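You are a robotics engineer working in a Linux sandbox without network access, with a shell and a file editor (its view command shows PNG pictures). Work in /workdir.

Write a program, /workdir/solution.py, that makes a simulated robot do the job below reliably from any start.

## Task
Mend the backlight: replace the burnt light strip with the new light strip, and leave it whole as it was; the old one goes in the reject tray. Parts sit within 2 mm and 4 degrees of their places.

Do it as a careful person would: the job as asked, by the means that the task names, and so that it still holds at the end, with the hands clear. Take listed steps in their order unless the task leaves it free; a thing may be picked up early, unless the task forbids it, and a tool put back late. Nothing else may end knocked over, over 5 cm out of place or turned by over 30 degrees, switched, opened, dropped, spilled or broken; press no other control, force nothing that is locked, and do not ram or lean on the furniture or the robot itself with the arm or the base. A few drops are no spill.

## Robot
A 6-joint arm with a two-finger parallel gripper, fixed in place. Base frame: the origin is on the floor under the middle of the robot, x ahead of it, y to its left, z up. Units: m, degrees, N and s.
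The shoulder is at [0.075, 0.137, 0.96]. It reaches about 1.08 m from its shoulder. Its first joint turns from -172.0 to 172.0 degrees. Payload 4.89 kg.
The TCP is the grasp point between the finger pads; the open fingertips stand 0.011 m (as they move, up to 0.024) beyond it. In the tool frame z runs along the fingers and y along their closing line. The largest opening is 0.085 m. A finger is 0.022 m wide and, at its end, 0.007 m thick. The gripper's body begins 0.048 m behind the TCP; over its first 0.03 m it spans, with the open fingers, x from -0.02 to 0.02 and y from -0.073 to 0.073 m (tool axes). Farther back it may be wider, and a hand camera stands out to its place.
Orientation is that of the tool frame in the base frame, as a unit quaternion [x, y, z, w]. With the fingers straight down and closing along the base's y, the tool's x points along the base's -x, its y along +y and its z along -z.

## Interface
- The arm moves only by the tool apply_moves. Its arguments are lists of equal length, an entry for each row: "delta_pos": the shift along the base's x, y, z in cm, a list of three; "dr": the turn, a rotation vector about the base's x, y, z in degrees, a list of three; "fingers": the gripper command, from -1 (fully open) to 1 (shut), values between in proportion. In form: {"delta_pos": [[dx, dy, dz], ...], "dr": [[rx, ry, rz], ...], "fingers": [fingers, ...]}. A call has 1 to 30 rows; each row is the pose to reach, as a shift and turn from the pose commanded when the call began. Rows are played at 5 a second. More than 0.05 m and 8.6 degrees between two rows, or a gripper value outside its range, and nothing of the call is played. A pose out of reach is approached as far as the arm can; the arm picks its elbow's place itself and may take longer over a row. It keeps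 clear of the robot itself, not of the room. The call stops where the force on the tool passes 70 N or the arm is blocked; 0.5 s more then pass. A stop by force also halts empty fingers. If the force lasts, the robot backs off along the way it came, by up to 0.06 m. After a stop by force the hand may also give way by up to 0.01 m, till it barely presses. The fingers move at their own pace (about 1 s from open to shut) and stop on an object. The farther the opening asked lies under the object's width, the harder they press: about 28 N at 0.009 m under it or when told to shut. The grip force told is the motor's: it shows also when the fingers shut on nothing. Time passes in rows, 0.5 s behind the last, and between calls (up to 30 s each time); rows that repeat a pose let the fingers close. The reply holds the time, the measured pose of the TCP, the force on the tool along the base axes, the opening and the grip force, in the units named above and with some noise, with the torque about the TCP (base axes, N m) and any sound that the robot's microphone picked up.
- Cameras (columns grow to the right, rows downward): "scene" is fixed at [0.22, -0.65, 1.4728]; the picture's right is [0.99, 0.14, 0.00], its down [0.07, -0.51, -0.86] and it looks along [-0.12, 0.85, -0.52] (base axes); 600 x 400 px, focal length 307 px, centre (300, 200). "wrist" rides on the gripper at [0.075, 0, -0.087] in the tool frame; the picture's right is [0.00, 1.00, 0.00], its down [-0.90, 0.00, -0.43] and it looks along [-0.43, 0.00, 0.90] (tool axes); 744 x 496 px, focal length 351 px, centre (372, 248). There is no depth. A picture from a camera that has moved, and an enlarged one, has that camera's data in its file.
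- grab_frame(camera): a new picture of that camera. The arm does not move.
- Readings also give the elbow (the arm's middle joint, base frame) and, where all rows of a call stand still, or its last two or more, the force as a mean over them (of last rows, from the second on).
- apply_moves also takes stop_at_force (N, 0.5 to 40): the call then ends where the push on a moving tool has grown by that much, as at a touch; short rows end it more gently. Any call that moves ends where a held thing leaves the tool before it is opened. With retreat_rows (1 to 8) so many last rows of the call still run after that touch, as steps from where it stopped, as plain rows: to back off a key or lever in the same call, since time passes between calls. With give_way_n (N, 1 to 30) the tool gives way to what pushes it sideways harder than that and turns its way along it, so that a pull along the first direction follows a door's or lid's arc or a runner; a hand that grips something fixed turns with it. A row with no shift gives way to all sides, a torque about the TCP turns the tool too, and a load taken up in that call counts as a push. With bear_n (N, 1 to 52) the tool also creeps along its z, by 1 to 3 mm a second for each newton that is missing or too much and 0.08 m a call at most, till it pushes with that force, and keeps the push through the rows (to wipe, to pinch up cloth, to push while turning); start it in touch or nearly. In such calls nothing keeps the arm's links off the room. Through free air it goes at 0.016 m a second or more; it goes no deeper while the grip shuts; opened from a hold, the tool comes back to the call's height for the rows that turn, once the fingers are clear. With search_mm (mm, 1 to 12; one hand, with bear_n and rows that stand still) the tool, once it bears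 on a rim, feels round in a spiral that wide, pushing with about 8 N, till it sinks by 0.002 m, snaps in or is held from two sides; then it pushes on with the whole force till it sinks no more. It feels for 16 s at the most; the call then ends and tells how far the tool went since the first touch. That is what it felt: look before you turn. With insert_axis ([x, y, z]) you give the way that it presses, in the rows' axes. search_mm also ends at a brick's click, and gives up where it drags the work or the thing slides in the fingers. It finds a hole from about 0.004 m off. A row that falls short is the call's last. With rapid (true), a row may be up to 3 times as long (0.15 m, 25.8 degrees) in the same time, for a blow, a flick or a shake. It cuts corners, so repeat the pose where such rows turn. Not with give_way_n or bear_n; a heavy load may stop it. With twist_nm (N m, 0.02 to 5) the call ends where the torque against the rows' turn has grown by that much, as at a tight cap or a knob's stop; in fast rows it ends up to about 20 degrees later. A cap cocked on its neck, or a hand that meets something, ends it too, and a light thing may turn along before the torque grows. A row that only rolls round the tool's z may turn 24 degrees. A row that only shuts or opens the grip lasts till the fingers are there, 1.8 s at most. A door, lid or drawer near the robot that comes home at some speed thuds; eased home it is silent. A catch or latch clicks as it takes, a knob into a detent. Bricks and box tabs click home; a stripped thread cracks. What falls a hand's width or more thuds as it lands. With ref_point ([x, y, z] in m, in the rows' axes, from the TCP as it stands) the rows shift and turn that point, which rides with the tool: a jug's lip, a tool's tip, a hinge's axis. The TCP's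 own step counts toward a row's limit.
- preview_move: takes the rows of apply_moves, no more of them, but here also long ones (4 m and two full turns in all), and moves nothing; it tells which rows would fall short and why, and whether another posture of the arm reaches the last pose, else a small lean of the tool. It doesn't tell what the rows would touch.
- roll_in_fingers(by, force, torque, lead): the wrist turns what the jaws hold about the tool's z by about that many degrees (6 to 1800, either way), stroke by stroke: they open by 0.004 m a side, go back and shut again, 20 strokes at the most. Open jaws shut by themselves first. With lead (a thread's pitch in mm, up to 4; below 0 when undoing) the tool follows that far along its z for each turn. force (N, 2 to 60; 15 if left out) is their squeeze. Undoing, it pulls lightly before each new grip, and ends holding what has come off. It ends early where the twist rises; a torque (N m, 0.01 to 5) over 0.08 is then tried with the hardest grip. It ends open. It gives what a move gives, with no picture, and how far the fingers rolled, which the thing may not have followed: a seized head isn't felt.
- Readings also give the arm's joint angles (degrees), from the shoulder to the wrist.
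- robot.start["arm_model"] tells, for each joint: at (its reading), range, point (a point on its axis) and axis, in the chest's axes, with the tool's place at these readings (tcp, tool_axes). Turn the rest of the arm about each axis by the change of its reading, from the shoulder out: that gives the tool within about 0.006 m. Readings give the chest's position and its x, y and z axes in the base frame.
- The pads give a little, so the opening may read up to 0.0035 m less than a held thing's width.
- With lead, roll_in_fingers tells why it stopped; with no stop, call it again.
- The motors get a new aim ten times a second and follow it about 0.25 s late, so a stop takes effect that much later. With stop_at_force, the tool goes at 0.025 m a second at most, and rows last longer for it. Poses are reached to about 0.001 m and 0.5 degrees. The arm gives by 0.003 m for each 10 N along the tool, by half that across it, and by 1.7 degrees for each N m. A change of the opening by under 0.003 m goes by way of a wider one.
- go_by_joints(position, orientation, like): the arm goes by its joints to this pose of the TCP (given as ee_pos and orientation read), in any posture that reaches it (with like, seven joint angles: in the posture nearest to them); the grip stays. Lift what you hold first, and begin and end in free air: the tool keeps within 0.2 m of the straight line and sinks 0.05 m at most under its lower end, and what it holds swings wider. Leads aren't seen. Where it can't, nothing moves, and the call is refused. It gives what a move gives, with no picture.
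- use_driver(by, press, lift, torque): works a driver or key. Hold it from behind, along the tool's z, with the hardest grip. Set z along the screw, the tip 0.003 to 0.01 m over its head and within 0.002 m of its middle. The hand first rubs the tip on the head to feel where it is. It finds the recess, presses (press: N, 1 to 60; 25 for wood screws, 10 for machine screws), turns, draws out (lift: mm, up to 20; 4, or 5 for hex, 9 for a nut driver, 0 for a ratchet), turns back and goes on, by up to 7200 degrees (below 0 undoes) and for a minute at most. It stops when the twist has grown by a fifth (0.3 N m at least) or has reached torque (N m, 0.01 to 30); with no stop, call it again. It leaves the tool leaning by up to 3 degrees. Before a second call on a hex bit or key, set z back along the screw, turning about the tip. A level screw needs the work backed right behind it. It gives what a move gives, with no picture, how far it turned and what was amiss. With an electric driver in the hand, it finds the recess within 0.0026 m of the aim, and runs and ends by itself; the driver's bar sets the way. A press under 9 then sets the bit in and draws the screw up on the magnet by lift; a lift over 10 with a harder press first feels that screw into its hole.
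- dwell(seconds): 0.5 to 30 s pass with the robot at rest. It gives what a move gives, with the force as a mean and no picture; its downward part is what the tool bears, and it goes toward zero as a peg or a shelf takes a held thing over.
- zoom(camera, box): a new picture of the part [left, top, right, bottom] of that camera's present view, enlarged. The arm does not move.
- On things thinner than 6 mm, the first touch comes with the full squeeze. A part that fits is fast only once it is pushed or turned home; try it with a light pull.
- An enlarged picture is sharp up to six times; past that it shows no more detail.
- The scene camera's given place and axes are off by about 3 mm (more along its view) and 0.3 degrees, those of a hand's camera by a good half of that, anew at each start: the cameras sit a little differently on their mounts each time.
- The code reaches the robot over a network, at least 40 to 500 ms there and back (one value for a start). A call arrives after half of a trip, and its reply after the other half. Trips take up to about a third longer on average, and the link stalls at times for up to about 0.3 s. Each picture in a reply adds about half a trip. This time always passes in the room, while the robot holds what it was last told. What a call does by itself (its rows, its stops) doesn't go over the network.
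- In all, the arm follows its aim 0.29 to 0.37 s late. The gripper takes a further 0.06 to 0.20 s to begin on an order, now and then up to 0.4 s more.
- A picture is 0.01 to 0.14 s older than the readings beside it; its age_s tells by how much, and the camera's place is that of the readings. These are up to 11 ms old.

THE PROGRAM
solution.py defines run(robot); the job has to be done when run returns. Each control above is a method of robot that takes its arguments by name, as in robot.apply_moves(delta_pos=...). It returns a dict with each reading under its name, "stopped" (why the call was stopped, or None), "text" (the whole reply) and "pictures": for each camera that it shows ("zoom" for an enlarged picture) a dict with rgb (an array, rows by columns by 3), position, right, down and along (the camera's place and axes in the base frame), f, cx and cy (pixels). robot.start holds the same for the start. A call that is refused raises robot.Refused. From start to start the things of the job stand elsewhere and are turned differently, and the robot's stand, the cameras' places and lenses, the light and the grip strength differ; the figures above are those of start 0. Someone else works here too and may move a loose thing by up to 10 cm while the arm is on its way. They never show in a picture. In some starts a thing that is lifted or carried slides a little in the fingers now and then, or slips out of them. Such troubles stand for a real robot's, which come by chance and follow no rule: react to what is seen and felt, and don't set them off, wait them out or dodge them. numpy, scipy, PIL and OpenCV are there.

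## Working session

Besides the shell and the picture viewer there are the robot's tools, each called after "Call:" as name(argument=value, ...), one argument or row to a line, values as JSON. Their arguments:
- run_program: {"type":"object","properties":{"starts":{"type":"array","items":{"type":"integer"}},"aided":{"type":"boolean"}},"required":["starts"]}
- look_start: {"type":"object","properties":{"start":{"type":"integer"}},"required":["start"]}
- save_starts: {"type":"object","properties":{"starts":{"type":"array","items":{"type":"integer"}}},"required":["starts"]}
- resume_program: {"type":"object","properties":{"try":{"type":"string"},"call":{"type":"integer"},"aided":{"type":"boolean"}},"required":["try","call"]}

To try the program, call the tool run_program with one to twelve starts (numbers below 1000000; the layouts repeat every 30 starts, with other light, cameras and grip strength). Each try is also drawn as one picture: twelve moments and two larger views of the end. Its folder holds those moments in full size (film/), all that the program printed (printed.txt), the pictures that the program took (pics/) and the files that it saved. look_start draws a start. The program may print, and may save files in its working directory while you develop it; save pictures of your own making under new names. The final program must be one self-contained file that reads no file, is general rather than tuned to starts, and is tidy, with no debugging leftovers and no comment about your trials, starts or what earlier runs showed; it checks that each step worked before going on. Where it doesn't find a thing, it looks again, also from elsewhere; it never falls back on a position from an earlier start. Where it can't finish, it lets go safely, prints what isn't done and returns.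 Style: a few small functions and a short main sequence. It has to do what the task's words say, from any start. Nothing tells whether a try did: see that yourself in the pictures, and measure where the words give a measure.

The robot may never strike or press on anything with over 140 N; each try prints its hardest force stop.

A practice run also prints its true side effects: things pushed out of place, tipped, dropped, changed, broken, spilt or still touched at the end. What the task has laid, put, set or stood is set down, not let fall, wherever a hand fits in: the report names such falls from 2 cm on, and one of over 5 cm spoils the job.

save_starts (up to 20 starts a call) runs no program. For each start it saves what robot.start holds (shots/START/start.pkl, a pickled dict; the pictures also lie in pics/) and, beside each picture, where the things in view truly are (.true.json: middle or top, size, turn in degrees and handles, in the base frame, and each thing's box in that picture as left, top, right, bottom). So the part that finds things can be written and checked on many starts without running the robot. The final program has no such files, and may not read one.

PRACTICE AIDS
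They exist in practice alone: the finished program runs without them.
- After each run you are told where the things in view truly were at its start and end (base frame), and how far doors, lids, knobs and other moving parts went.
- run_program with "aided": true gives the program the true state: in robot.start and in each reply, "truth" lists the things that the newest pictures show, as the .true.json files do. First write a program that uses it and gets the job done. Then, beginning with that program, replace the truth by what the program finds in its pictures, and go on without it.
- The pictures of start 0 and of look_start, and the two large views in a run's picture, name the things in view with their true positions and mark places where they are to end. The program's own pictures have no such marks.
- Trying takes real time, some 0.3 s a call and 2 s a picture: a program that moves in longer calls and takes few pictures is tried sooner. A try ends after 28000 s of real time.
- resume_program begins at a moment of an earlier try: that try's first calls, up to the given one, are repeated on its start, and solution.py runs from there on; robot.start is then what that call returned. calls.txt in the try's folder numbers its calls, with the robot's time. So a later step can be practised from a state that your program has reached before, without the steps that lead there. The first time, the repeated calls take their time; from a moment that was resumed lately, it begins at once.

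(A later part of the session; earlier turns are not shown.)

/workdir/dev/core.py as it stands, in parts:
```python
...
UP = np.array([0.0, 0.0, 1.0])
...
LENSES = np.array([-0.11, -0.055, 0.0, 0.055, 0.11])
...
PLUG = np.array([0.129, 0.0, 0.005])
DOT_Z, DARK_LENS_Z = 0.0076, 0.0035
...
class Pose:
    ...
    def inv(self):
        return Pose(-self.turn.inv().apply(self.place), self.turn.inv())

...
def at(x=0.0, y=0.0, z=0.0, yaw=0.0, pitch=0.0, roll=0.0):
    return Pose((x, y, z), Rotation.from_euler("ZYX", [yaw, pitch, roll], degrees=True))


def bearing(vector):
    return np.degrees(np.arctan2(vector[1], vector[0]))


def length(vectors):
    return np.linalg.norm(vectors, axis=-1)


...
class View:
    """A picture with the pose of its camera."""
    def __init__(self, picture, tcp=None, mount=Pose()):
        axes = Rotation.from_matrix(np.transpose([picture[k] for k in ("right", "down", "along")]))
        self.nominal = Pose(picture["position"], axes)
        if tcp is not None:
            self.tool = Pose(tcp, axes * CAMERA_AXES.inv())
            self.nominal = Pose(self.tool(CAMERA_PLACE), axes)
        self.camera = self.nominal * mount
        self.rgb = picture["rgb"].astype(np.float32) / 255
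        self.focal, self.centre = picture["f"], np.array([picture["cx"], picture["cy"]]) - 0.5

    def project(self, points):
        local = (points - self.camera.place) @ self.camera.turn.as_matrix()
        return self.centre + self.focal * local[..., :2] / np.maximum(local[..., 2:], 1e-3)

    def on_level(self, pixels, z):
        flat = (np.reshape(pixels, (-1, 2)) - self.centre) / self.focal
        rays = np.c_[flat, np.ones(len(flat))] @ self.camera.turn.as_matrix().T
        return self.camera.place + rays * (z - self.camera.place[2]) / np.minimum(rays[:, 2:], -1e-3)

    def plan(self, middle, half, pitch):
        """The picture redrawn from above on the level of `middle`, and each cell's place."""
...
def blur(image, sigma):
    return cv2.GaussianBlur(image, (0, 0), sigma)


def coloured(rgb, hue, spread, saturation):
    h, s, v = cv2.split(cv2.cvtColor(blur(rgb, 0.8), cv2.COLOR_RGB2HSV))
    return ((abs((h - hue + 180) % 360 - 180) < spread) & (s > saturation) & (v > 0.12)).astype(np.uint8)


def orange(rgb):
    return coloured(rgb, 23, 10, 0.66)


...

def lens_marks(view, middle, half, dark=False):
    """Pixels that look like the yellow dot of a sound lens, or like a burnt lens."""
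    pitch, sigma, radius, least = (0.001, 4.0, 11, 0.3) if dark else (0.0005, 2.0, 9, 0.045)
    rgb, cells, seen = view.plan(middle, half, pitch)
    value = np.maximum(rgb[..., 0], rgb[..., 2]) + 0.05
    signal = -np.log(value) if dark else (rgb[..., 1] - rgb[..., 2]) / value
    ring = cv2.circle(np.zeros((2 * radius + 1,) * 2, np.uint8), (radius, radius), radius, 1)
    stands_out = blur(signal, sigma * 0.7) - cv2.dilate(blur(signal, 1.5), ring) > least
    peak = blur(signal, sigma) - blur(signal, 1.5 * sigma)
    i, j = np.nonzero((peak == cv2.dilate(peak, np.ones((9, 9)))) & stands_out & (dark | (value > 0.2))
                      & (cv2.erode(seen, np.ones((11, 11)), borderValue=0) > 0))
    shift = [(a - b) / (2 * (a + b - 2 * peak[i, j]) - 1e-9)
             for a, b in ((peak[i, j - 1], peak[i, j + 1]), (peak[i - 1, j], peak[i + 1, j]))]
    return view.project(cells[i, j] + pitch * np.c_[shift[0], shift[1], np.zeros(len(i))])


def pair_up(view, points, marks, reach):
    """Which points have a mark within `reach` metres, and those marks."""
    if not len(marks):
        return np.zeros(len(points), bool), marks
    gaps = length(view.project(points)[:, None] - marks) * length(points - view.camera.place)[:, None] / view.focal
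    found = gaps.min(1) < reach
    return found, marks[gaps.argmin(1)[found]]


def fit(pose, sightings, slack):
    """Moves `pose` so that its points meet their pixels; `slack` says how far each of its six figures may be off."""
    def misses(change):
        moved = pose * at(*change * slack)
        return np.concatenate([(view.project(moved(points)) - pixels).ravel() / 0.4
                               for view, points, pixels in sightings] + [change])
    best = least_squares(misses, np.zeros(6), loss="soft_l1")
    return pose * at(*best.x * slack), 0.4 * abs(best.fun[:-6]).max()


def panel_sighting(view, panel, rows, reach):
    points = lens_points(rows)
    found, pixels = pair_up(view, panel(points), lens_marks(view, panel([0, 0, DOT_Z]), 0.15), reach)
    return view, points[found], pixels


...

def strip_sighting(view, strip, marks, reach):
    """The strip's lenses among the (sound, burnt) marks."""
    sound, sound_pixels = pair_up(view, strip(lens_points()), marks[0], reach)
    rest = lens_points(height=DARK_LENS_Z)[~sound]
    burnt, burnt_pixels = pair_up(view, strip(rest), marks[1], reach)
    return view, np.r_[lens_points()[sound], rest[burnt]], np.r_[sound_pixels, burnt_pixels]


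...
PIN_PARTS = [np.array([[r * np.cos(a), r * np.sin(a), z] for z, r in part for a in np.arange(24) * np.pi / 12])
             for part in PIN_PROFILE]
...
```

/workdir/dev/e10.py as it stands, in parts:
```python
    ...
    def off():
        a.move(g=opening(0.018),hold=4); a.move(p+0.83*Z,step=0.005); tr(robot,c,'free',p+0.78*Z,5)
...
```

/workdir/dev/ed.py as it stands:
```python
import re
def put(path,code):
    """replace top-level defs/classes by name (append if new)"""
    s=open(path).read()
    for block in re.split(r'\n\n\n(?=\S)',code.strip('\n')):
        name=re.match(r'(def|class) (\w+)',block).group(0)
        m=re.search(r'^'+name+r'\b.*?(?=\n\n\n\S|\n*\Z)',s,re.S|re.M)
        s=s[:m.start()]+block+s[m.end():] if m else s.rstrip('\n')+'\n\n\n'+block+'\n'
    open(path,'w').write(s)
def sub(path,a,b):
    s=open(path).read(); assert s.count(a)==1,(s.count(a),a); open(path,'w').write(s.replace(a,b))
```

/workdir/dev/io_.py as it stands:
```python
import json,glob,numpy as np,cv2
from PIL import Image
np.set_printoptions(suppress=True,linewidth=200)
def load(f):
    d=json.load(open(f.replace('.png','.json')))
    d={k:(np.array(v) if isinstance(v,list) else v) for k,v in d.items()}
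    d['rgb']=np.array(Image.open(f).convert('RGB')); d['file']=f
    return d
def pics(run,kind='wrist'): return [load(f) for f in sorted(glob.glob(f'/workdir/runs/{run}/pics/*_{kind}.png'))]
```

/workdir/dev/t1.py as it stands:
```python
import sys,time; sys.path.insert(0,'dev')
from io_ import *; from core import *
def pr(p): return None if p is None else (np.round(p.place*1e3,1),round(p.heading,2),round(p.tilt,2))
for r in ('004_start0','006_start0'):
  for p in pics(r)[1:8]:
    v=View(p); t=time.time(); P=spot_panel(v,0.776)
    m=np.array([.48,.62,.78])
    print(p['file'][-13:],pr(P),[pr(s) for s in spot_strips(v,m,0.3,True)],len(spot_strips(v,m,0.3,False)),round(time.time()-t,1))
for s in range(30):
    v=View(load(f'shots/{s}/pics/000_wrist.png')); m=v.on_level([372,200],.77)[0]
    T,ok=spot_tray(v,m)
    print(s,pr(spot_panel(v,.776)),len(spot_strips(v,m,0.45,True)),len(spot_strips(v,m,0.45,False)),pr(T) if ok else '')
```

View /tmp/a.png

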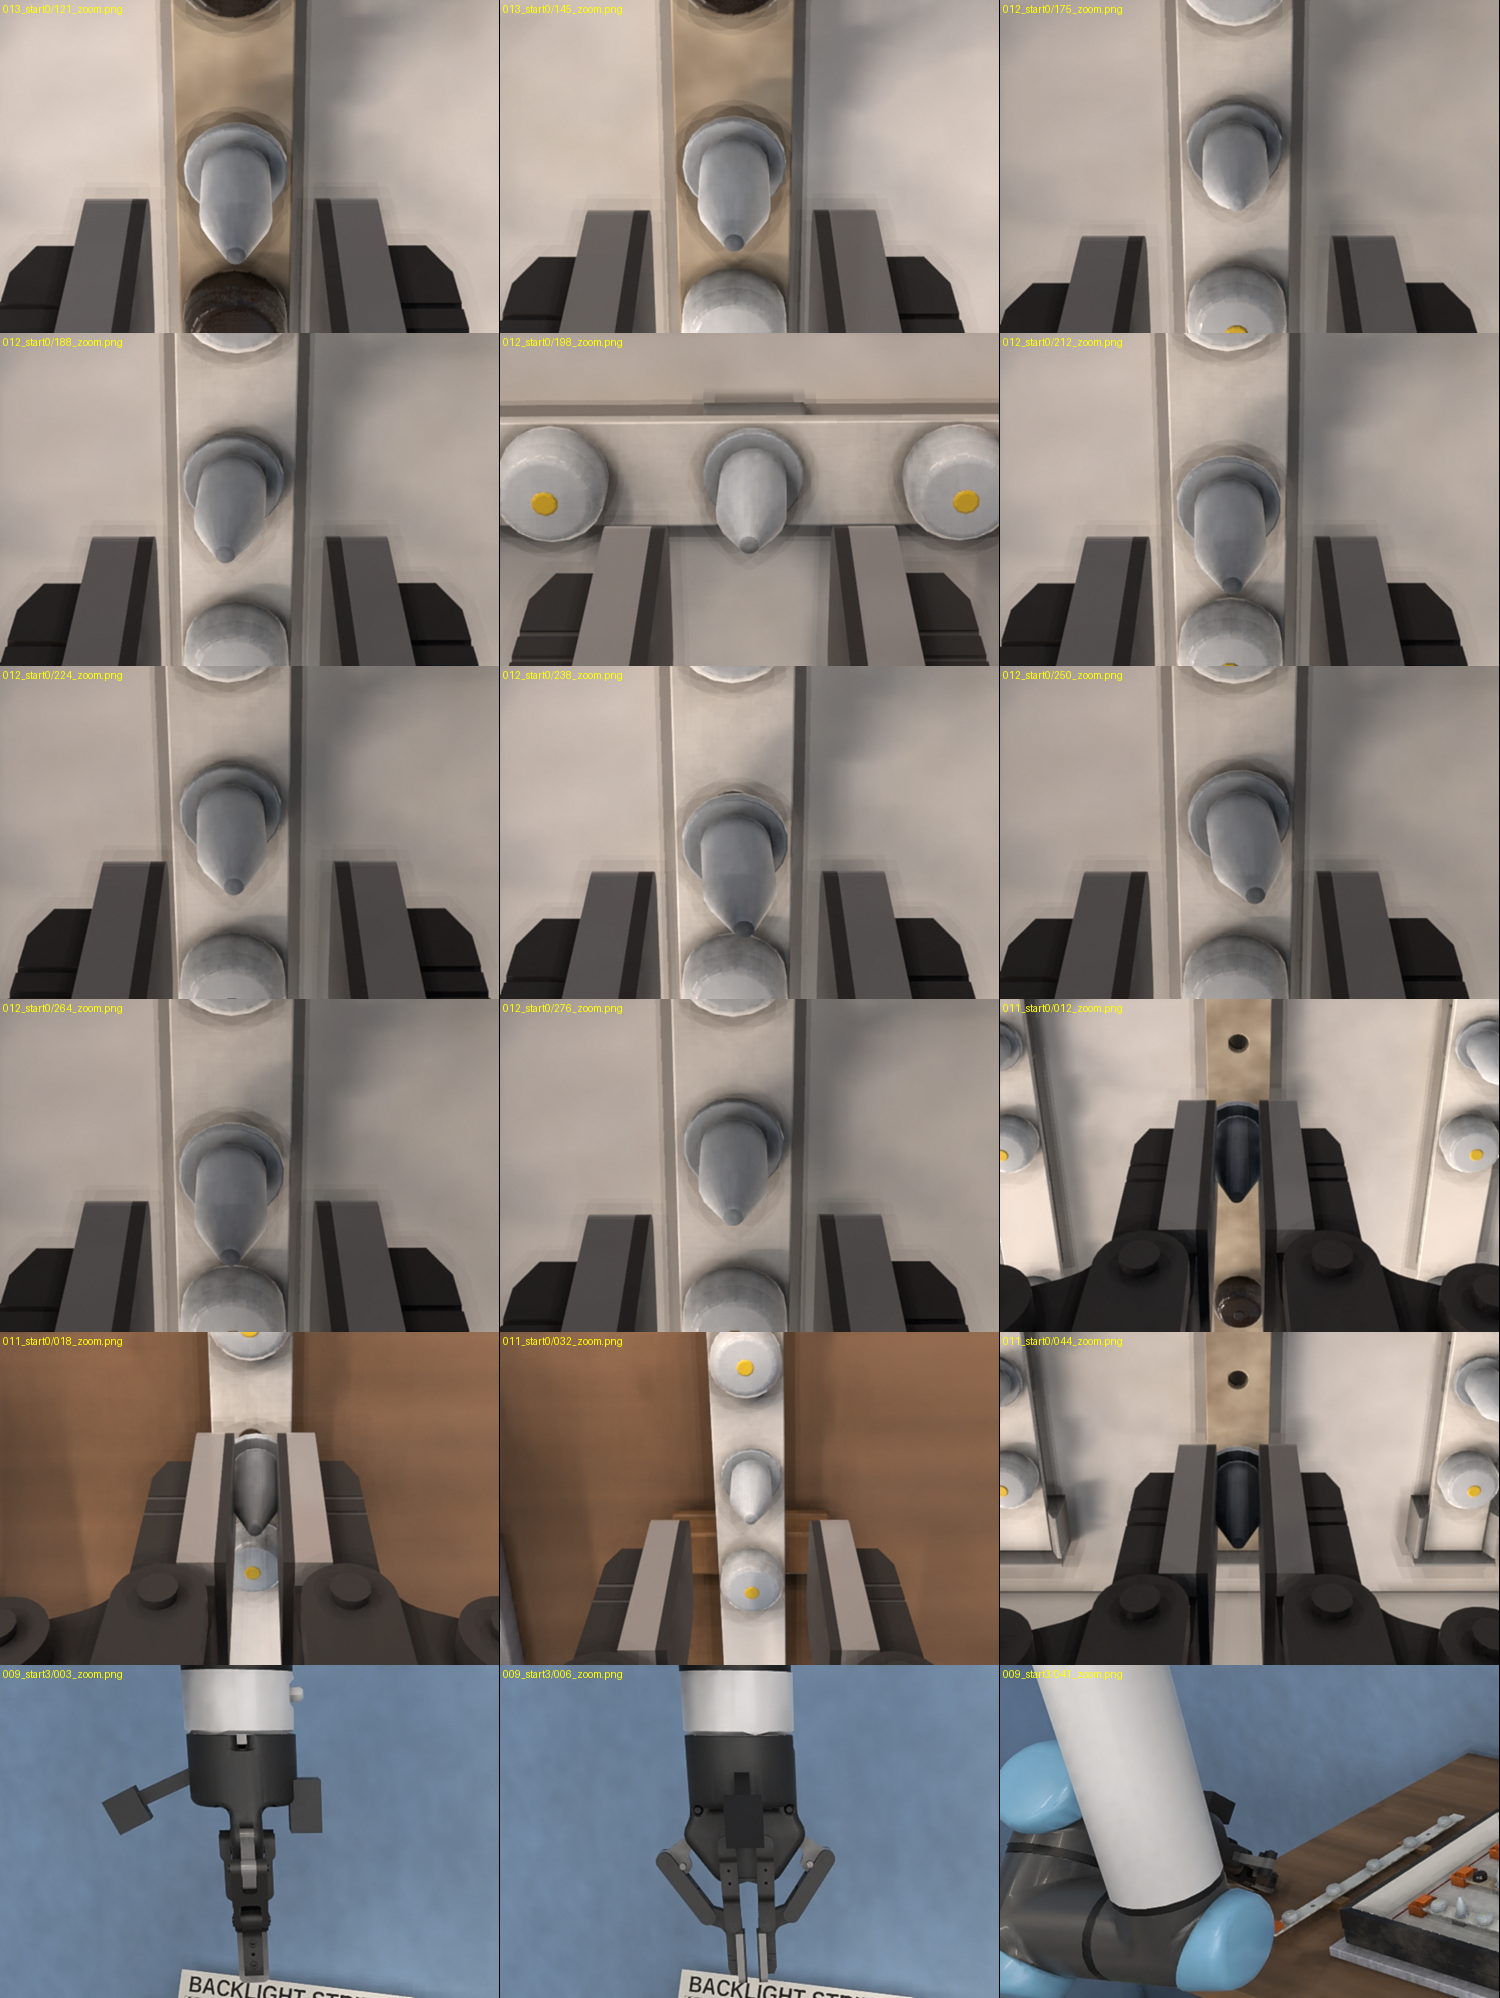

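```bash
cd /workdir && grep TRUTH runs/012_start0/printed.txt | cut -c1-260; cat > dev/t3.py <<'E'
import sys,time; sys.path.insert(0,'dev')
from io_ import *; from core import *
fs=sorted(glob.glob('runs/013_start0/pics/*zoom.png')+glob.glob('runs/012_start0/pics/*zoom.png'))[1:]+sorted(glob.glob('runs/011_start0/pics/*zoom.png'))[:5]
ims=[]
for f in fs:
    v=View(load(f)); r=blur(v.rgb,1.2); b=np.log((r[...,2]+.03)/(r[...,0]+.03))
    ims.append(cv2.resize(np.clip(128+b*400,0,255).astype(np.uint8),(500,333)))
Image.fromarray(np.vstack([np.hstack(ims[i:i+3]) for i in range(0,15,3)])).save('/tmp/a.png')
E
python3 dev/t3.py
```

```text
   TRUTH pin new[ -1.  -0. 779.] y-45 t0; sup[-84.   0. 783.] y-53 t5; bur[301.  29. 749.] y46 t0; bac[ -0.   0. 769.] y-45 t0
   TRUTH pressed new[ -0.   0. 779.] y-45 t0; sup[-83.  -0. 783.] y-52 t1; bur[301.  29. 749.] y46 t0; bac[ -0.   0. 769.] y-45 t0
   TRUTH free new[ -1.  -0. 779.] y-45 t0; sup[-83.  -0. 783.] y-53 t3; bur[301.  29. 749.] y46 t0; bac[ -0.   0. 769.] y-45 t0
   TRUTH shut new[ -1.  -0. 779.] y-45 t0; sup[-83.  -0. 783.] y-53 t3; sup[-274.   80.  746.] y-35 t102; bur[301.  29. 749.] y46 t0; bac[ -0.   0. 769.] y-45 t0
   TRUTH free new[ -1.  -0. 779.] y-45 t0; sup[-83.  -0. 783.] y-53 t3; sup[-274.   80.  746.] y-35 t102; bur[301.  29. 749.] y46 t0; bac[ -0.   0. 769.] y-45 t0
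   TRUTH up new[ -0.  -1. 779.] y-45 t0; sup[-83.  -0. 797.] y-53 t1; bur[301.  29. 749.] y46 t0; bac[ -0.  -1. 769.] y-45 t0
   TRUTH stand new[ -0.  -1. 779.] y-45 t0; sup[-83.  -0. 790.] y-53 t1; bur[301.  29. 749.] y46 t0; bac[ -0.  -1. 769.] y-45 t0
   TRUTH free new[ -0.  -1. 779.] y-45 t0; sup[-83.  -0. 790.] y-53 t2; bur[301.  29. 749.] y46 t0; bac[ -0.  -1. 769.] y-45 t0
   TRUTH shut new[ -0.  -1. 779.] y-45 t0; sup[-83.  -0. 789.] y-54 t4; bur[301.  29. 749.] y46 t0; bac[ -0.  -1. 769.] y-45 t0
   TRUTH pressed new[ -0.  -1. 779.] y-45 t0; sup[-83.  -0. 783.] y-54 t3; bur[301.  29. 749.] y46 t0; bac[ -0.  -1. 769.] y-45 t0
   TRUTH free new[ -0.  -1. 779.] y-45 t0; sup[-83.  -0. 783.] y-54 t2; bur[301.  29. 749.] y46 t0; bac[ -0.  -1. 769.] y-45 t0
   TRUTH up new[ -1.  -0. 779.] y-45 t0; sup[-82.   0. 796.] y-53 t2; bur[301.  29. 749.] y46 t0; bac[ -1.  -0. 769.] y-45 t0
   TRUTH stand new[ -1.  -0. 779.] y-45 t0; sup[-82.   0. 791.] y-53 t3; bur[301.  29. 749.] y46 t0; bac[ -1.  -0. 769.] y-45 t0
   TRUTH free new[ -1.  -0. 779.] y-45 t0; sup[-82.   0. 791.] y-53 t4; bur[301.  29. 749.] y46 t0; bac[ -1.  -0. 769.] y-45 t0
   TRUTH shut new[ -1.  -0. 779.] y-45 t0; sup[-83.   3. 790.] y-53 t13; bur[301.  29. 749.] y46 t0; bac[ -1.  -0. 769.] y-45 t0
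   TRUTH pressed new[ -1.  -0. 779.] y-45 t0; sup[-83.   3. 784.] y-53 t12; bur[301.  29. 749.] y46 t0; bac[ -1.  -0. 769.] y-45 t0
   TRUTH free new[ -1.  -0. 779.] y-45 t0; sup[-83.   1. 784.] y-53 t6; bur[301.  29. 749.] y46 t0; bac[ -1.  -0. 769.] y-45 t0
   TRUTH up new[ -1.  -0. 779.] y-45 t0; sup[-82.  -1. 800.] y-53 t1; bur[301.  29. 749.] y46 t0; bac[ -1.  -0. 769.] y-45 t0
   TRUTH stand new[ -1.  -0. 779.] y-45 t0; sup[-83.  -0. 790.] y-54 t1; bur[301.  29. 749.] y46 t0; bac[ -1.  -0. 769.] y-45 t0
   TRUTH free new[ -1.  -0. 779.] y-45 t0; sup[-83.  -0. 790.] y-56 t2; bur[301.  29. 749.] y46 t0; bac[ -1.  -0. 769.] y-45 t0
   TRUTH shut new[ -1.  -0. 779.] y-45 t0; sup[-82.   0. 789.] y-56 t3; bur[301.  29. 749.] y46 t0; bac[ -1.  -0. 769.] y-45 t0
   TRUTH pressed new[ -1.  -0. 779.] y-45 t0; sup[-83.  -0. 782.] y-56 t1; bur[301.  29. 749.] y46 t0; bac[ -1.  -0. 769.] y-45 t0
   TRUTH free new[ -1.  -0. 779.] y-45 t0; sup[-83.  -0. 782.] y-56 t0; bur[301.  29. 749.] y46 t0; bac[ -1.  -0. 769.] y-45 t0
```

View /tmp/a.png

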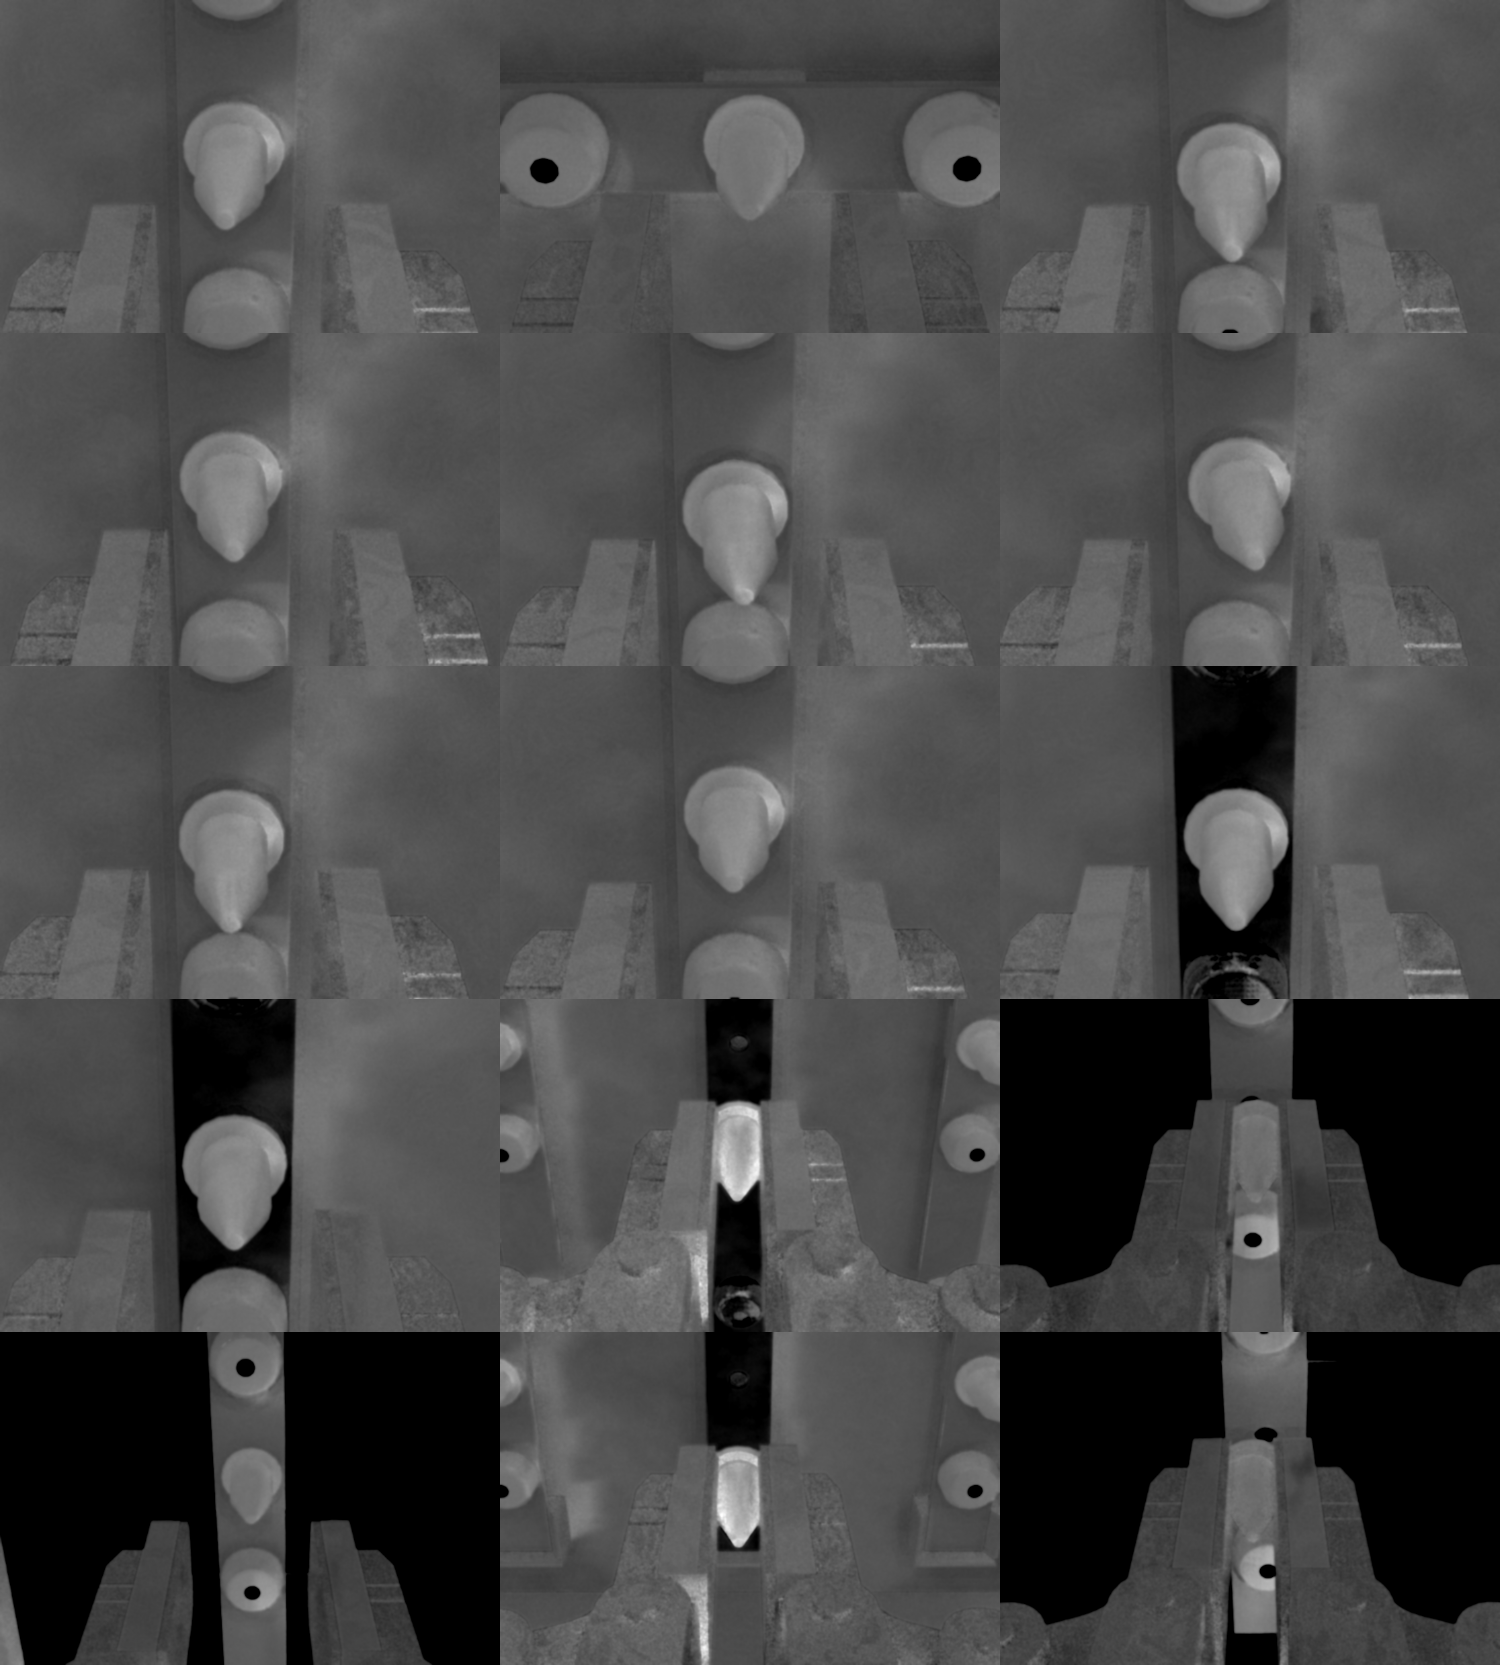

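```bash
cd /workdir && cat > /tmp/p.py <<'E'
import sys; sys.path.insert(0,'dev')
from ed import *
put('dev/core.py','''
def lens_marks(view, middle, half, dark=False):
    """Pixels that look like the yellow dot of a sound lens, or like a burnt lens."""
    pitch, sigma, radius, least = (0.001, 4.5, 12, 0.3) if dark else (0.0005, 2.0, 9, 0.05)
    rgb, cells, seen = view.plan(middle, half, pitch)
    value = np.maximum(rgb[..., 0], rgb[..., 2]) + 0.05
    signal = blur(-np.log(value) if dark else (rgb[..., 1] - rgb[..., 2]) / value, 1.4)
    peak = blur(signal, sigma) - blur(signal, 1.5 * sigma)
    i, j = np.nonzero((peak == cv2.dilate(peak, np.ones((9, 9)))) & (peak > least / 10) & (dark | (value > 0.2))
                      & (cv2.erode(seen, np.ones((2 * radius + 1,) * 2), borderValue=0) > 0))
    ring = [signal[i + round(radius * np.sin(a)), j + round(radius * np.cos(a))] for a in np.arange(16) * np.pi / 8]
    stands_out = signal[i, j] - np.sort(ring, 0)[-4 if dark else -1] > least
    i, j = i[stands_out], j[stands_out]
    shift = [(a - b) / (2 * (a + b - 2 * peak[i, j]) - 1e-9)
             for a, b in ((peak[i, j - 1], peak[i, j + 1]), (peak[i - 1, j], peak[i + 1, j]))]
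    return view.project(cells[i, j] + pitch * np.c_[shift[0], shift[1], np.zeros(len(i))])


def fit(pose, sightings, slack):
    """Moves `pose` so that its points meet their pixels; `slack` says how far each of its six figures may be off.

    A sighting is (view, points, pixels) or, for an outline, (view, points, pixels, normals).
    """
    def misses(change):
        moved, parts = pose * at(*change * slack), []
        for view, points, pixels, *normals in sightings:
            gaps = view.project(moved(points)) - pixels
            parts.append((gaps * normals[0]).sum(1) if normals else gaps.ravel() / 0.4)
        return np.concatenate(parts + [change])
    best = least_squares(misses, np.zeros(6), loss="soft_l1", xtol=1e-4, ftol=1e-4)
    return pose * at(*best.x * slack), abs(best.fun[:-6])


def spot_strips(view, middle, half, burnt):
    """Poses of the burnt or the sound strips in view, best first: a row of lenses with a plug at its end."""
    marks = strip_marks(view, middle, half, burnt)
    places, plugs = view.on_level(np.concatenate(marks), middle[2]), blur(orange(view.rgb).astype(np.float32), 2)
    strips = []
    for (a, b), (first, last) in itertools.product(itertools.permutations(places, 2), ((4, 0), (4, 1), (3, 0))):
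        scale = (LENSES[first] - LENSES[last]) / max(length(a - b), 1e-3)
        if not 0.85 < scale < 1.18 or sum(length(np.linspace(a, b, first - last + 1)[:, None] - places).min(1) < 0.01) < 4:
            continue
        strip = at(*view.camera.place + (a - view.camera.place) * scale, yaw=bearing(a - b)) * at(-LENSES[first], 0, -DOT_Z)
        sighting = strip_sighting(view, strip, marks, 0.01)
        if len(sighting[1]) < 4 or burnt != any(sighting[1][:, 2] < DOT_Z):
            continue
        strip, misses = fit(strip, [sighting], [0.05, 0.05, 0.05, 10, 5, 0])
        if misses.max() < (7 if burnt else 3) and sample(plugs, view.project(strip(PLUG))) > 0.4 and strip.tilt < 25:
            strips.append((misses.mean() - len(misses), strip))
    return [strip for _, strip in sorted(strips, key=lambda s: s[0])]


def pin_outline(view, pin):
    """The points of a pin in that pose that make its outline, and the outward normals in the picture."""
    corners = [part[cv2.convexHull(view.project(pin(part)).astype(np.float32), returnPoints=False)[:, 0]]
               for part in PIN_PARTS]
    hulls = [view.project(pin(points)) for points in corners]
    sides = [np.roll(hull, -1, 0) - hull for hull in hulls]
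    outward = [side[:, ::-1] * [1, -1] / (length(side)[:, None] + 1e-9) for side in sides]
    points, normals = [], []
    for k, count in enumerate((70, 56, 28)):
        ends = np.cumsum(length(sides[k]))
        way = (np.arange(count) + 0.5) / count * ends[-1]
        i = np.searchsorted(ends, way)
        share = ((ends[i] - way) / length(sides[k][i]))[:, None]
        spots = corners[k][i] * share + np.roll(corners[k], -1, 0)[i] * (1 - share)
        free = np.all([(view.project(pin(spots)) @ outward[m].T - (hulls[m] * outward[m]).sum(1)).max(1) > 0
                       for m in range(3) if m != k], 0)
        points.append(spots[free])
        normals.append(outward[k][i][free])
    return np.concatenate(points), np.concatenate(normals)


def pin_sighting(view, pin, reach, held):
    """Where the bluish pin ends, within `reach` metres of its expected outline."""
    points, normals = pin_outline(view, pin)
    if held:
        between_pads = abs(view.tool.inv()(pin(points))[:, 1]) < 0.003
        points, normals = points[between_pads], normals[between_pads]
    steps = np.linspace(-1, 1, 61) * reach * view.focal / length(pin.place - view.camera.place)
    pixels = view.project(pin(points))[:, None] + steps[:, None] * normals[:, None]
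    drop = sample(view.blueness, pixels - 2 * normals[:, None]) - sample(view.blueness, pixels + 2 * normals[:, None])
    best = (np.sqrt(np.maximum(drop, 0)) * (1 - 0.4 * np.linspace(-1, 1, 61) ** 2)).argmax(1)
    edge = np.arange(len(best)), best
    clear = drop[edge] > 0.03
    return (view, points[clear], pixels[edge][clear], normals[clear]), len(points)


def fit_pin(views, pin, slack, held=False):
    """The pin's pose near a guess, and the share of its outline that the pictures bear out."""
    guess = pin
    for reach in (0.004, 0.003, 0.002, 0.001, 0.0005):
        sightings, counts = zip(*[pin_sighting(view, pin, reach, held) for view in views])
        pin, misses = fit(guess, sightings, slack)
    return pin, np.sum(misses < 1.5) / max(sum(counts), 1)
''')
sub('dev/core.py','''def coloured(rgb''','''def sample(image, pixels):
    rows_first = np.moveaxis(np.atleast_2d(pixels), -1, 0)[::-1]
    return ndimage.map_coordinates(image, rows_first, order=1, mode="nearest").reshape(np.shape(pixels)[:-1])


def coloured(rgb''')
sub('dev/core.py','''def strip_sighting(''','''def strip_marks(view, middle, half, burnt):
    return lens_marks(view, middle, half), lens_marks(view, middle, half, True) if burnt else np.zeros((0, 2))


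def strip_sighting(''')
sub('dev/core.py','''        self.focal, self.centre''','''        soft = blur(self.rgb, 1.2) + 0.03
        self.blueness = np.log(soft[..., 2] / soft[..., 0])
        self.focal, self.centre''')
E
python3 /tmp/p.py; cat > dev/t3.py <<'E'
import sys,time; sys.path.insert(0,'dev')
from io_ import *; from core import *
fs=sorted(glob.glob('runs/013_start0/pics/*zoom.png')+glob.glob('runs/012_start0/pics/*zoom.png'))[:9]
ims=[]; P=at(.5197,.5906,.776,135)
for f in fs:
    v=View(load(f)); t=time.time()
    pin,q=fit_pin([v],P*at(.0825),[.002,.002,.005,0,10,10]); l=P.inv()*pin
    print(f,np.round(l.place*1e3,1),round(pin.tilt,1),np.round(np.degrees(l.turn.apply(UP)[:2]),1),round(q,2),round(time.time()-t,2))
    im=(v.rgb*255).astype(np.uint8)
    for p in v.project(pin(pin_outline(v,pin)[0])): cv2.circle(im,tuple(p.round().astype(int)),1,(255,0,0))
    ims.append(im[100:440,200:540])
Image.fromarray(np.vstack([np.hstack(ims[i:i+3]) for i in range(0,9,3)])).save('/tmp/a.png')
E
python3 dev/t3.py; python3 dev/t1.py
```

```text
runs/012_start0/pics/175_zoom.png [81.5  2.3 -4.4] 4.5 [ 4.4 -1.1] 0.99 0.04
runs/012_start0/pics/188_zoom.png [81.3  2.2 -4.1] 3.0 [-0.6  3. ] 0.86 0.03
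runs/012_start0/pics/198_zoom.png [82.9 -0.2 -3.6] 2.1 [-1.6  1.4] 0.76 0.04
runs/012_start0/pics/212_zoom.png [82.   2.7  3.6] 2.6 [-2.1 -1.6] 0.97 0.05
runs/012_start0/pics/224_zoom.png [81.5  2.7 -4.1] 2.3 [-0.7 -2.2] 0.92 0.04
runs/012_start0/pics/238_zoom.png [81.9  1.8  4.5] 4.7 [-3.4 -3.3] 0.94 0.03
runs/012_start0/pics/250_zoom.png [81.9  1.5 -2.1] 6.2 [-1.6 -6. ] 0.89 0.03
runs/012_start0/pics/264_zoom.png [81.8  2.3  3.6] 3.3 [-3.2  0.3] 0.95 0.04
runs/012_start0/pics/276_zoom.png [81.3  2.3 -4.9] 0.9 [-0.9  0. ] 0.96 0.04
002_wrist.png None [(array([518. , 589.7, 776.9]), np.float64(134.94), np.float64(0.16)), (array([518. , 589.7, 776.9]), np.float64(134.94), np.float64(0.16)), (array([518. , 589.7, 776.9]), np.float64(134.94), np.float64(0.17))] 3 1.1
009_wrist.png (array([518.1, 589.6, 776.6]), np.float64(135.14), np.float64(0.0)) [(array([517.7, 589.8, 777. ]), np.float64(134.99), np.float64(0.02)), (array([517.7, 589.8, 777. ]), np.float64(134.99), np.float64(0.02)), (array([517.7, 589.8, 777. ]), np.float64(134.99), np.float64(0.03)), (array([517.7, 589.8, 777. ]), np.float64(134.99), np.float64(0.03)), (array([517.7, 589.8, 777. ]), np.float64(134.99), np.float64(0.03))] 3 3.7
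011_wrist.png (array([518.3, 589.6, 776.6]), np.float64(135.12), np.float64(0.0)) [(array([517.1, 590.9, 775.6]), np.float64(136.05), np.float64(1.6))] 4 0.8
013_wrist.png None [] 1 0.9
016_wrist.png None [] 0 0.5
005_wrist.png None [] 0 0.8
009_wrist.png None [(array([517.8, 590.5, 774.8]), np.float64(135.44), np.float64(1.34))] 3 1.3
012_wrist.png (array([518.2, 589.5, 776.7]), np.float64(135.15), np.float64(0.0)) [(array([517.9, 589.8, 777.2]), np.float64(134.96), np.float64(0.0)), (array([517.9, 589.8, 777.2]), np.float64(134.96), np.float64(0.0)), (array([517.9, 589.8, 777.2]), np.float64(134.96), np.float64(0.0)), (array([517.9, 589.8, 777.2]), np.float64(134.96), np.float64(0.0)), (array([517.9, 589.8, 777.2]), np.float64(134.96), np.float64(0.0)), (array([479.3, 558.1, 773.2]), np.float64(135.14), np.float64(2.34))] 4 2.0
016_wrist.png (array([518. , 589.2, 776.4]), np.float64(135.13), np.float64(0.0)) [] 3 1.4
020_wrist.png None [] 3 1.4
024_wrist.png (array([518.9, 590.5, 776.7]), np.float64(135.17), np.float64(0.0)) [(array([518.3, 592.2, 772.6]), np.float64(135.02), np.float64(1.45))] 2 0.9
027_wrist.png None [] 0 0.6
0 None 0 0 (array([743.7, 390.6, 770. ]), np.float64(46.35), np.float64(0.0))
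1 None 0 0 (array([773.9, 339.6, 770. ]), np.float64(47.94), np.float64(0.0))
2 None 3 6 
3 None 0 0 (array([766.3, 184.1, 770. ]), np.float64(31.43), np.float64(0.0))
4 (array([484. , 482.4, 770.9]), np.float64(135.0), np.float64(0.0)) 13 7 
5 (array([520.6, 450.9, 778. ]), np.float64(135.19), np.float64(0.0)) 1 4 
6 None 0 0 
7 (array([484.5, 413.8, 779. ]), np.float64(134.78), np.float64(0.0)) 4 4 
8 None 0 3 
9 None 1 6 
10 (array([517.6, 518. , 775. ]), np.float64(134.97), np.float64(0.0)) 1 3 (array([709.6, 280.8, 770. ]), np.float64(40.91), np.float64(0.0))
11 (array([589.5, 521.4, 774.9]), np.float64(135.26), np.float64(0.0)) 5 7 
12 None 0 0 (array([701.3, 254. , 770. ]), np.float64(39.81), np.float64(0.0))
13 None 0 0 (array([650. , 252.7, 770. ]), np.float64(37.49), np.float64(0.0))
14 None 0 0 
15 (array([485. , 484.5, 775.2]), np.float64(135.1), np.float64(0.0)) 3 4 
16 None 0 3 
17 (array([592.6, 520.4, 777.3]), np.float64(135.08), np.float64(0.0)) 5 6 (array([823.7, 378.2, 770. ]), np.float64(47.92), np.float64(0.0))
18 (array([518.1, 450.9, 777.9]), np.float64(135.04), np.float64(0.0)) 10 7 
19 (array([448.4, 517.8, 778.4]), np.float64(134.96), np.float64(0.0)) 5 3 
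20 None 0 0 (array([809.3, 283.7, 770. ]), np.float64(54.16), np.float64(0.0))
21 None 0 0 
22 (array([485.7, 554.6, 777.3]), np.float64(135.07), np.float64(0.0)) 0 4 
23 None 0 0 
24 None 0 0 (array([780.8, 204.3, 770. ]), np.float64(56.31), np.float64(0.0))
25 None 0 0 
26 (array([556.3, 415.7, 774.3]), np.float64(135.21), np.float64(0.0)) 7 6 
27 None 0 0 (array([742.9, 304.2, 770. ]), np.float64(30.65), np.float64(0.0))
28 None 5 6 
29 None 0 0 
```

View /tmp/a.png

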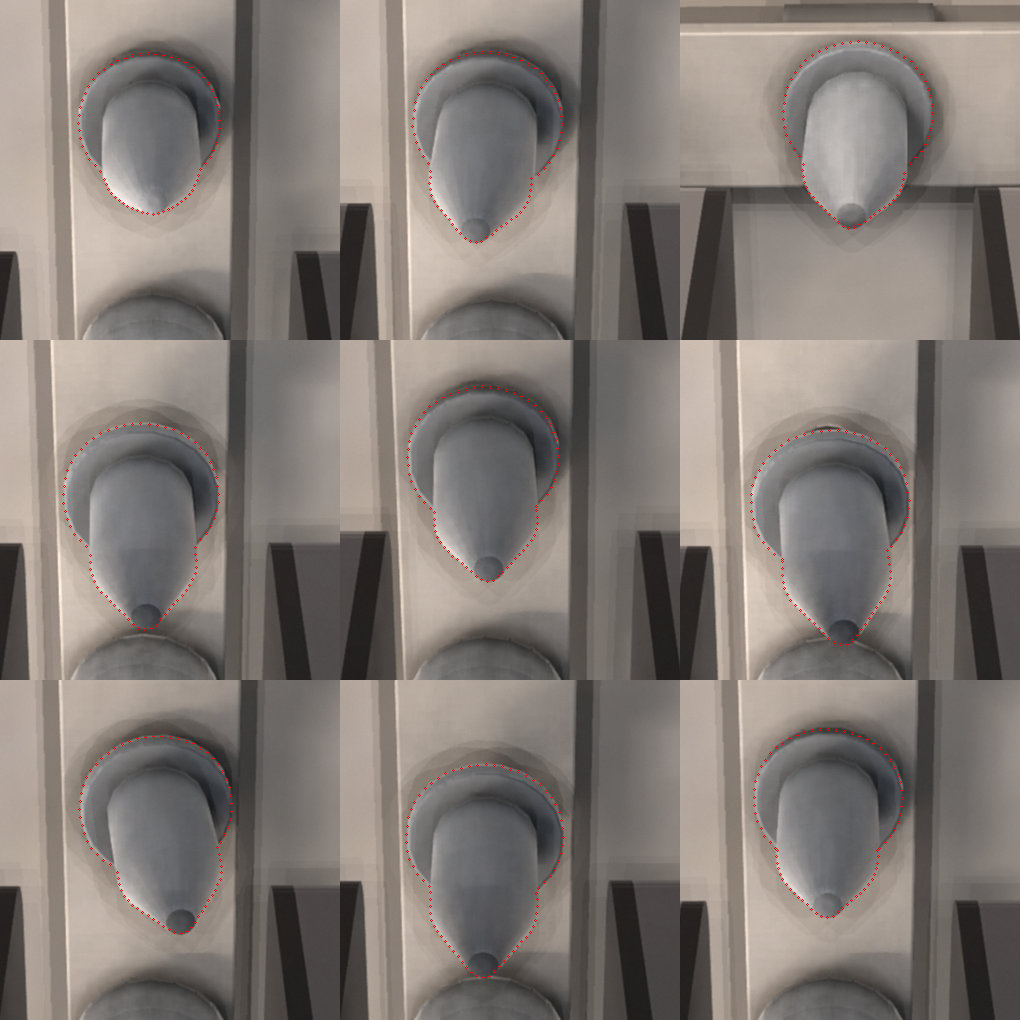

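```bash
cd /workdir && python3 - <<'E'
import pickle,numpy as np
from scipy.spatial.transform import Rotation as R
np.set_printoptions(suppress=True,linewidth=200)
for s in range(0,30,3):
    d=pickle.load(open(f'shots/{s}/start.pkl','rb')); p=d['pictures']['wrist']; T=R.from_quat(d['orientation'])
    A=R.from_matrix(np.transpose([p[k] for k in('right','down','along')]))
    print(s,d['ee_pos'],d['orientation'],(T.inv().apply(np.array(p['position'])-d['ee_pos'])*1e3).round(1),(T.inv()*A).as_euler('ZYX',degrees=True).round(2),p['f'],p['cx'],p['rgb'].shape,d['joint angles'])
print(d.keys(),p.keys())
E
cat dev/ba.py | head -60
```

```text
0 [0.5542, 0.0819, 1.0877] [0.0, 1.0, 0.0, 0.0] [ 76.8  -0.2 -87.3] [ 89.91   0.02 -25.55] 350.8 372.0 (496, 744, 3) [-6.1, -0.7, 0.0, 98.8, 98.1, 90.0, -6.1]
3 [0.5697, 0.1771, 1.0221] [0.0, 1.0, 0.0, 0.0] [ 73.8  -1.  -87.2] [ 89.96  -0.09 -25.43] 350.8 372.0 (496, 744, 3) [4.8, 6.6, 0.0, 100.9, 107.6, 90.0, 4.8]
6 [0.5578, -0.0557, 1.0999] [0.0, 1.0, 0.0, 0.0] [ 76.5  -0.6 -86.9] [ 89.87   0.03 -25.6 ] 350.8 372.0 (496, 744, 3) [-21.9, -1.0, 0.0, 97.2, 96.3, 90.0, -21.9]
9 [0.2999, 0.4777, 1.0158] [0.0, 1.0, 0.0, 0.0] [ 73.8  -0.5 -87.4] [ 89.95   0.06 -25.47] 350.8 372.0 (496, 744, 3) [48.8, 6.2, 0.0, 102.4, 108.6, 90.0, 48.8]
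12 [0.5259, 0.1975, 1.0496] [0.0, 1.0, 0.0, 0.0] [ 74.    0.2 -87.2] [ 89.95  -0.05 -25.45] 350.8 372.0 (496, 744, 3) [7.6, 1.0, 0.0, 102.8, 103.8, 90.0, 7.6]
15 [0.3601, 0.2621, 1.0864] [0.0, 1.0, 0.0, 0.0] [ 75.    1.5 -87.2] [ 90.02  -0.03 -25.46] 350.8 372.0 (496, 744, 3) [21.5, -15.6, 0.0, 111.6, 96.0, 90.0, 21.5]
18 [0.2017, 0.4545, 0.9949] [0.0, 1.0, 0.0, 0.0] [ 75.5   1.9 -87.2] [ 90.02  -0.01 -25.56] 350.8 372.0 (496, 744, 3) [56.3, -0.8, 0.0, 113.0, 112.2, 90.0, 56.3]
21 [0.5241, 0.0825, 1.079] [0.0, 1.0, 0.0, 0.0] [ 76.2  -0.4 -87.4] [ 89.93  -0.06 -25.57] 350.8 372.0 (496, 744, 3) [-6.5, -4.8, 0.0, 103.9, 99.2, 90.0, -6.5]
24 [0.5594, -0.0349, 1.0748] [0.0, 1.0, 0.0, 0.0] [ 76.   -1.2 -87.1] [ 90.04  -0.02 -25.46] 350.8 372.0 (496, 744, 3) [-19.5, -0.5, 0.0, 100.5, 100.0, 90.0, -19.5]
27 [0.6403, 0.0463, 1.0353] [0.0, 1.0, 0.0, 0.0] [ 75.7   1.1 -87.2] [ 89.89   0.01 -25.38] 350.8 372.0 (496, 744, 3) [-8.8, 11.8, 0.0, 92.7, 104.6, 90.0, -8.8]
dict_keys(['stopped', 'text', 'time_s', 'ee_pos', 'orientation', 'force', 'ft_torque', 'width', 'gripper_force', 'joint angles', 'elbow', 'chest position', 'chest axes', 'pictures', 'arm_model']) dict_keys(['position', 'right', 'down', 'along', 'f', 'cx', 'cy', 'age_s', 'rgb'])
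import sys; sys.path.insert(0,'dev')
from io_ import *; from lib import *
from scipy.optimize import least_squares
from scipy import ndimage as ni
P=pics('006_start0')[1:11]
c=np.array([0.5197,0.5906,0])
model=np.array([c+U*u+V*v+Z*0.784 for v in(-.06,0,.06) for u in(-.11,-.055,0,.055,.11)]+[c-0.255*U+V*v+Z*.762 for v in(-.11,-.055,0,.055,.11)])
obs=[]
for k,p in enumerate(P):
    im=p['rgb'].astype(float)+1
    y=(np.minimum(im[...,0],im[...,1])-im[...,2])/im.max(-1)
    for j,(x0,y0) in enumerate(proj(p,model)):
        xi,yi=int(round(x0)),int(round(y0))
        dep=(model[j]-p['position'])@p['along']; r=int(0.004*p['f']/dep)
        if not(r+8<xi<744-r-8 and r+8<yi<496-r-8): continue
        yy=ni.gaussian_filter(y,r/4)-ni.gaussian_filter(y,r/2)
        w=yy[yi-r:yi+r+1,xi-r:xi+r+1]; iy,ix=np.unravel_index(w.argmax(),w.shape)
        if w.max()<0.08: continue
        xi+=ix-r; yi+=iy-r; r=int(r*.7)+1
        w=y[yi-r:yi+r+1,xi-r:xi+r+1]; w=np.clip(w-(w.max()*.3+w.min()*.7),0,None)
        cy,cx=ni.center_of_mass(w); obs.append((k,j,xi-r+cx+.5,yi-r+cy+.5))
print(len(obs))
def res(x,dist=True):
    out=[]
    pts=model+x[9:].reshape(-1,3)*1e-3
    for k,j,u,v in obs:
        p=P[k]; A=np.array([p['right'],p['down'],p['along']])
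        d=Rot.from_rotvec(x[3:6],degrees=True).apply(A@(pts[j]-p['position'])-x[:3]*1e-3)
        n=d[:2]/d[2]; n=n*(1+x[6]*dist+x[7]*dist*(n@n))
        out+=[p['cx']+p['f']*n[0]-u,p['cy']+p['f']*n[1]-v]
    return np.r_[out,x*1e-3]
for dist in (0,1):
    s=least_squares(res,np.zeros(9+model.size),args=(dist,),loss='soft_l1',f_scale=.3)
    print(s.x[:8].round(4),np.median(abs(s.fun[:2*len(obs)])),np.std(s.fun[:2*len(obs)]))
    if dist==0:
      for j,q in enumerate(model+s.x[9:].reshape(-1,3)*1e-3): print(j,sum(o[1]==j for o in obs),loc(q,c))
```

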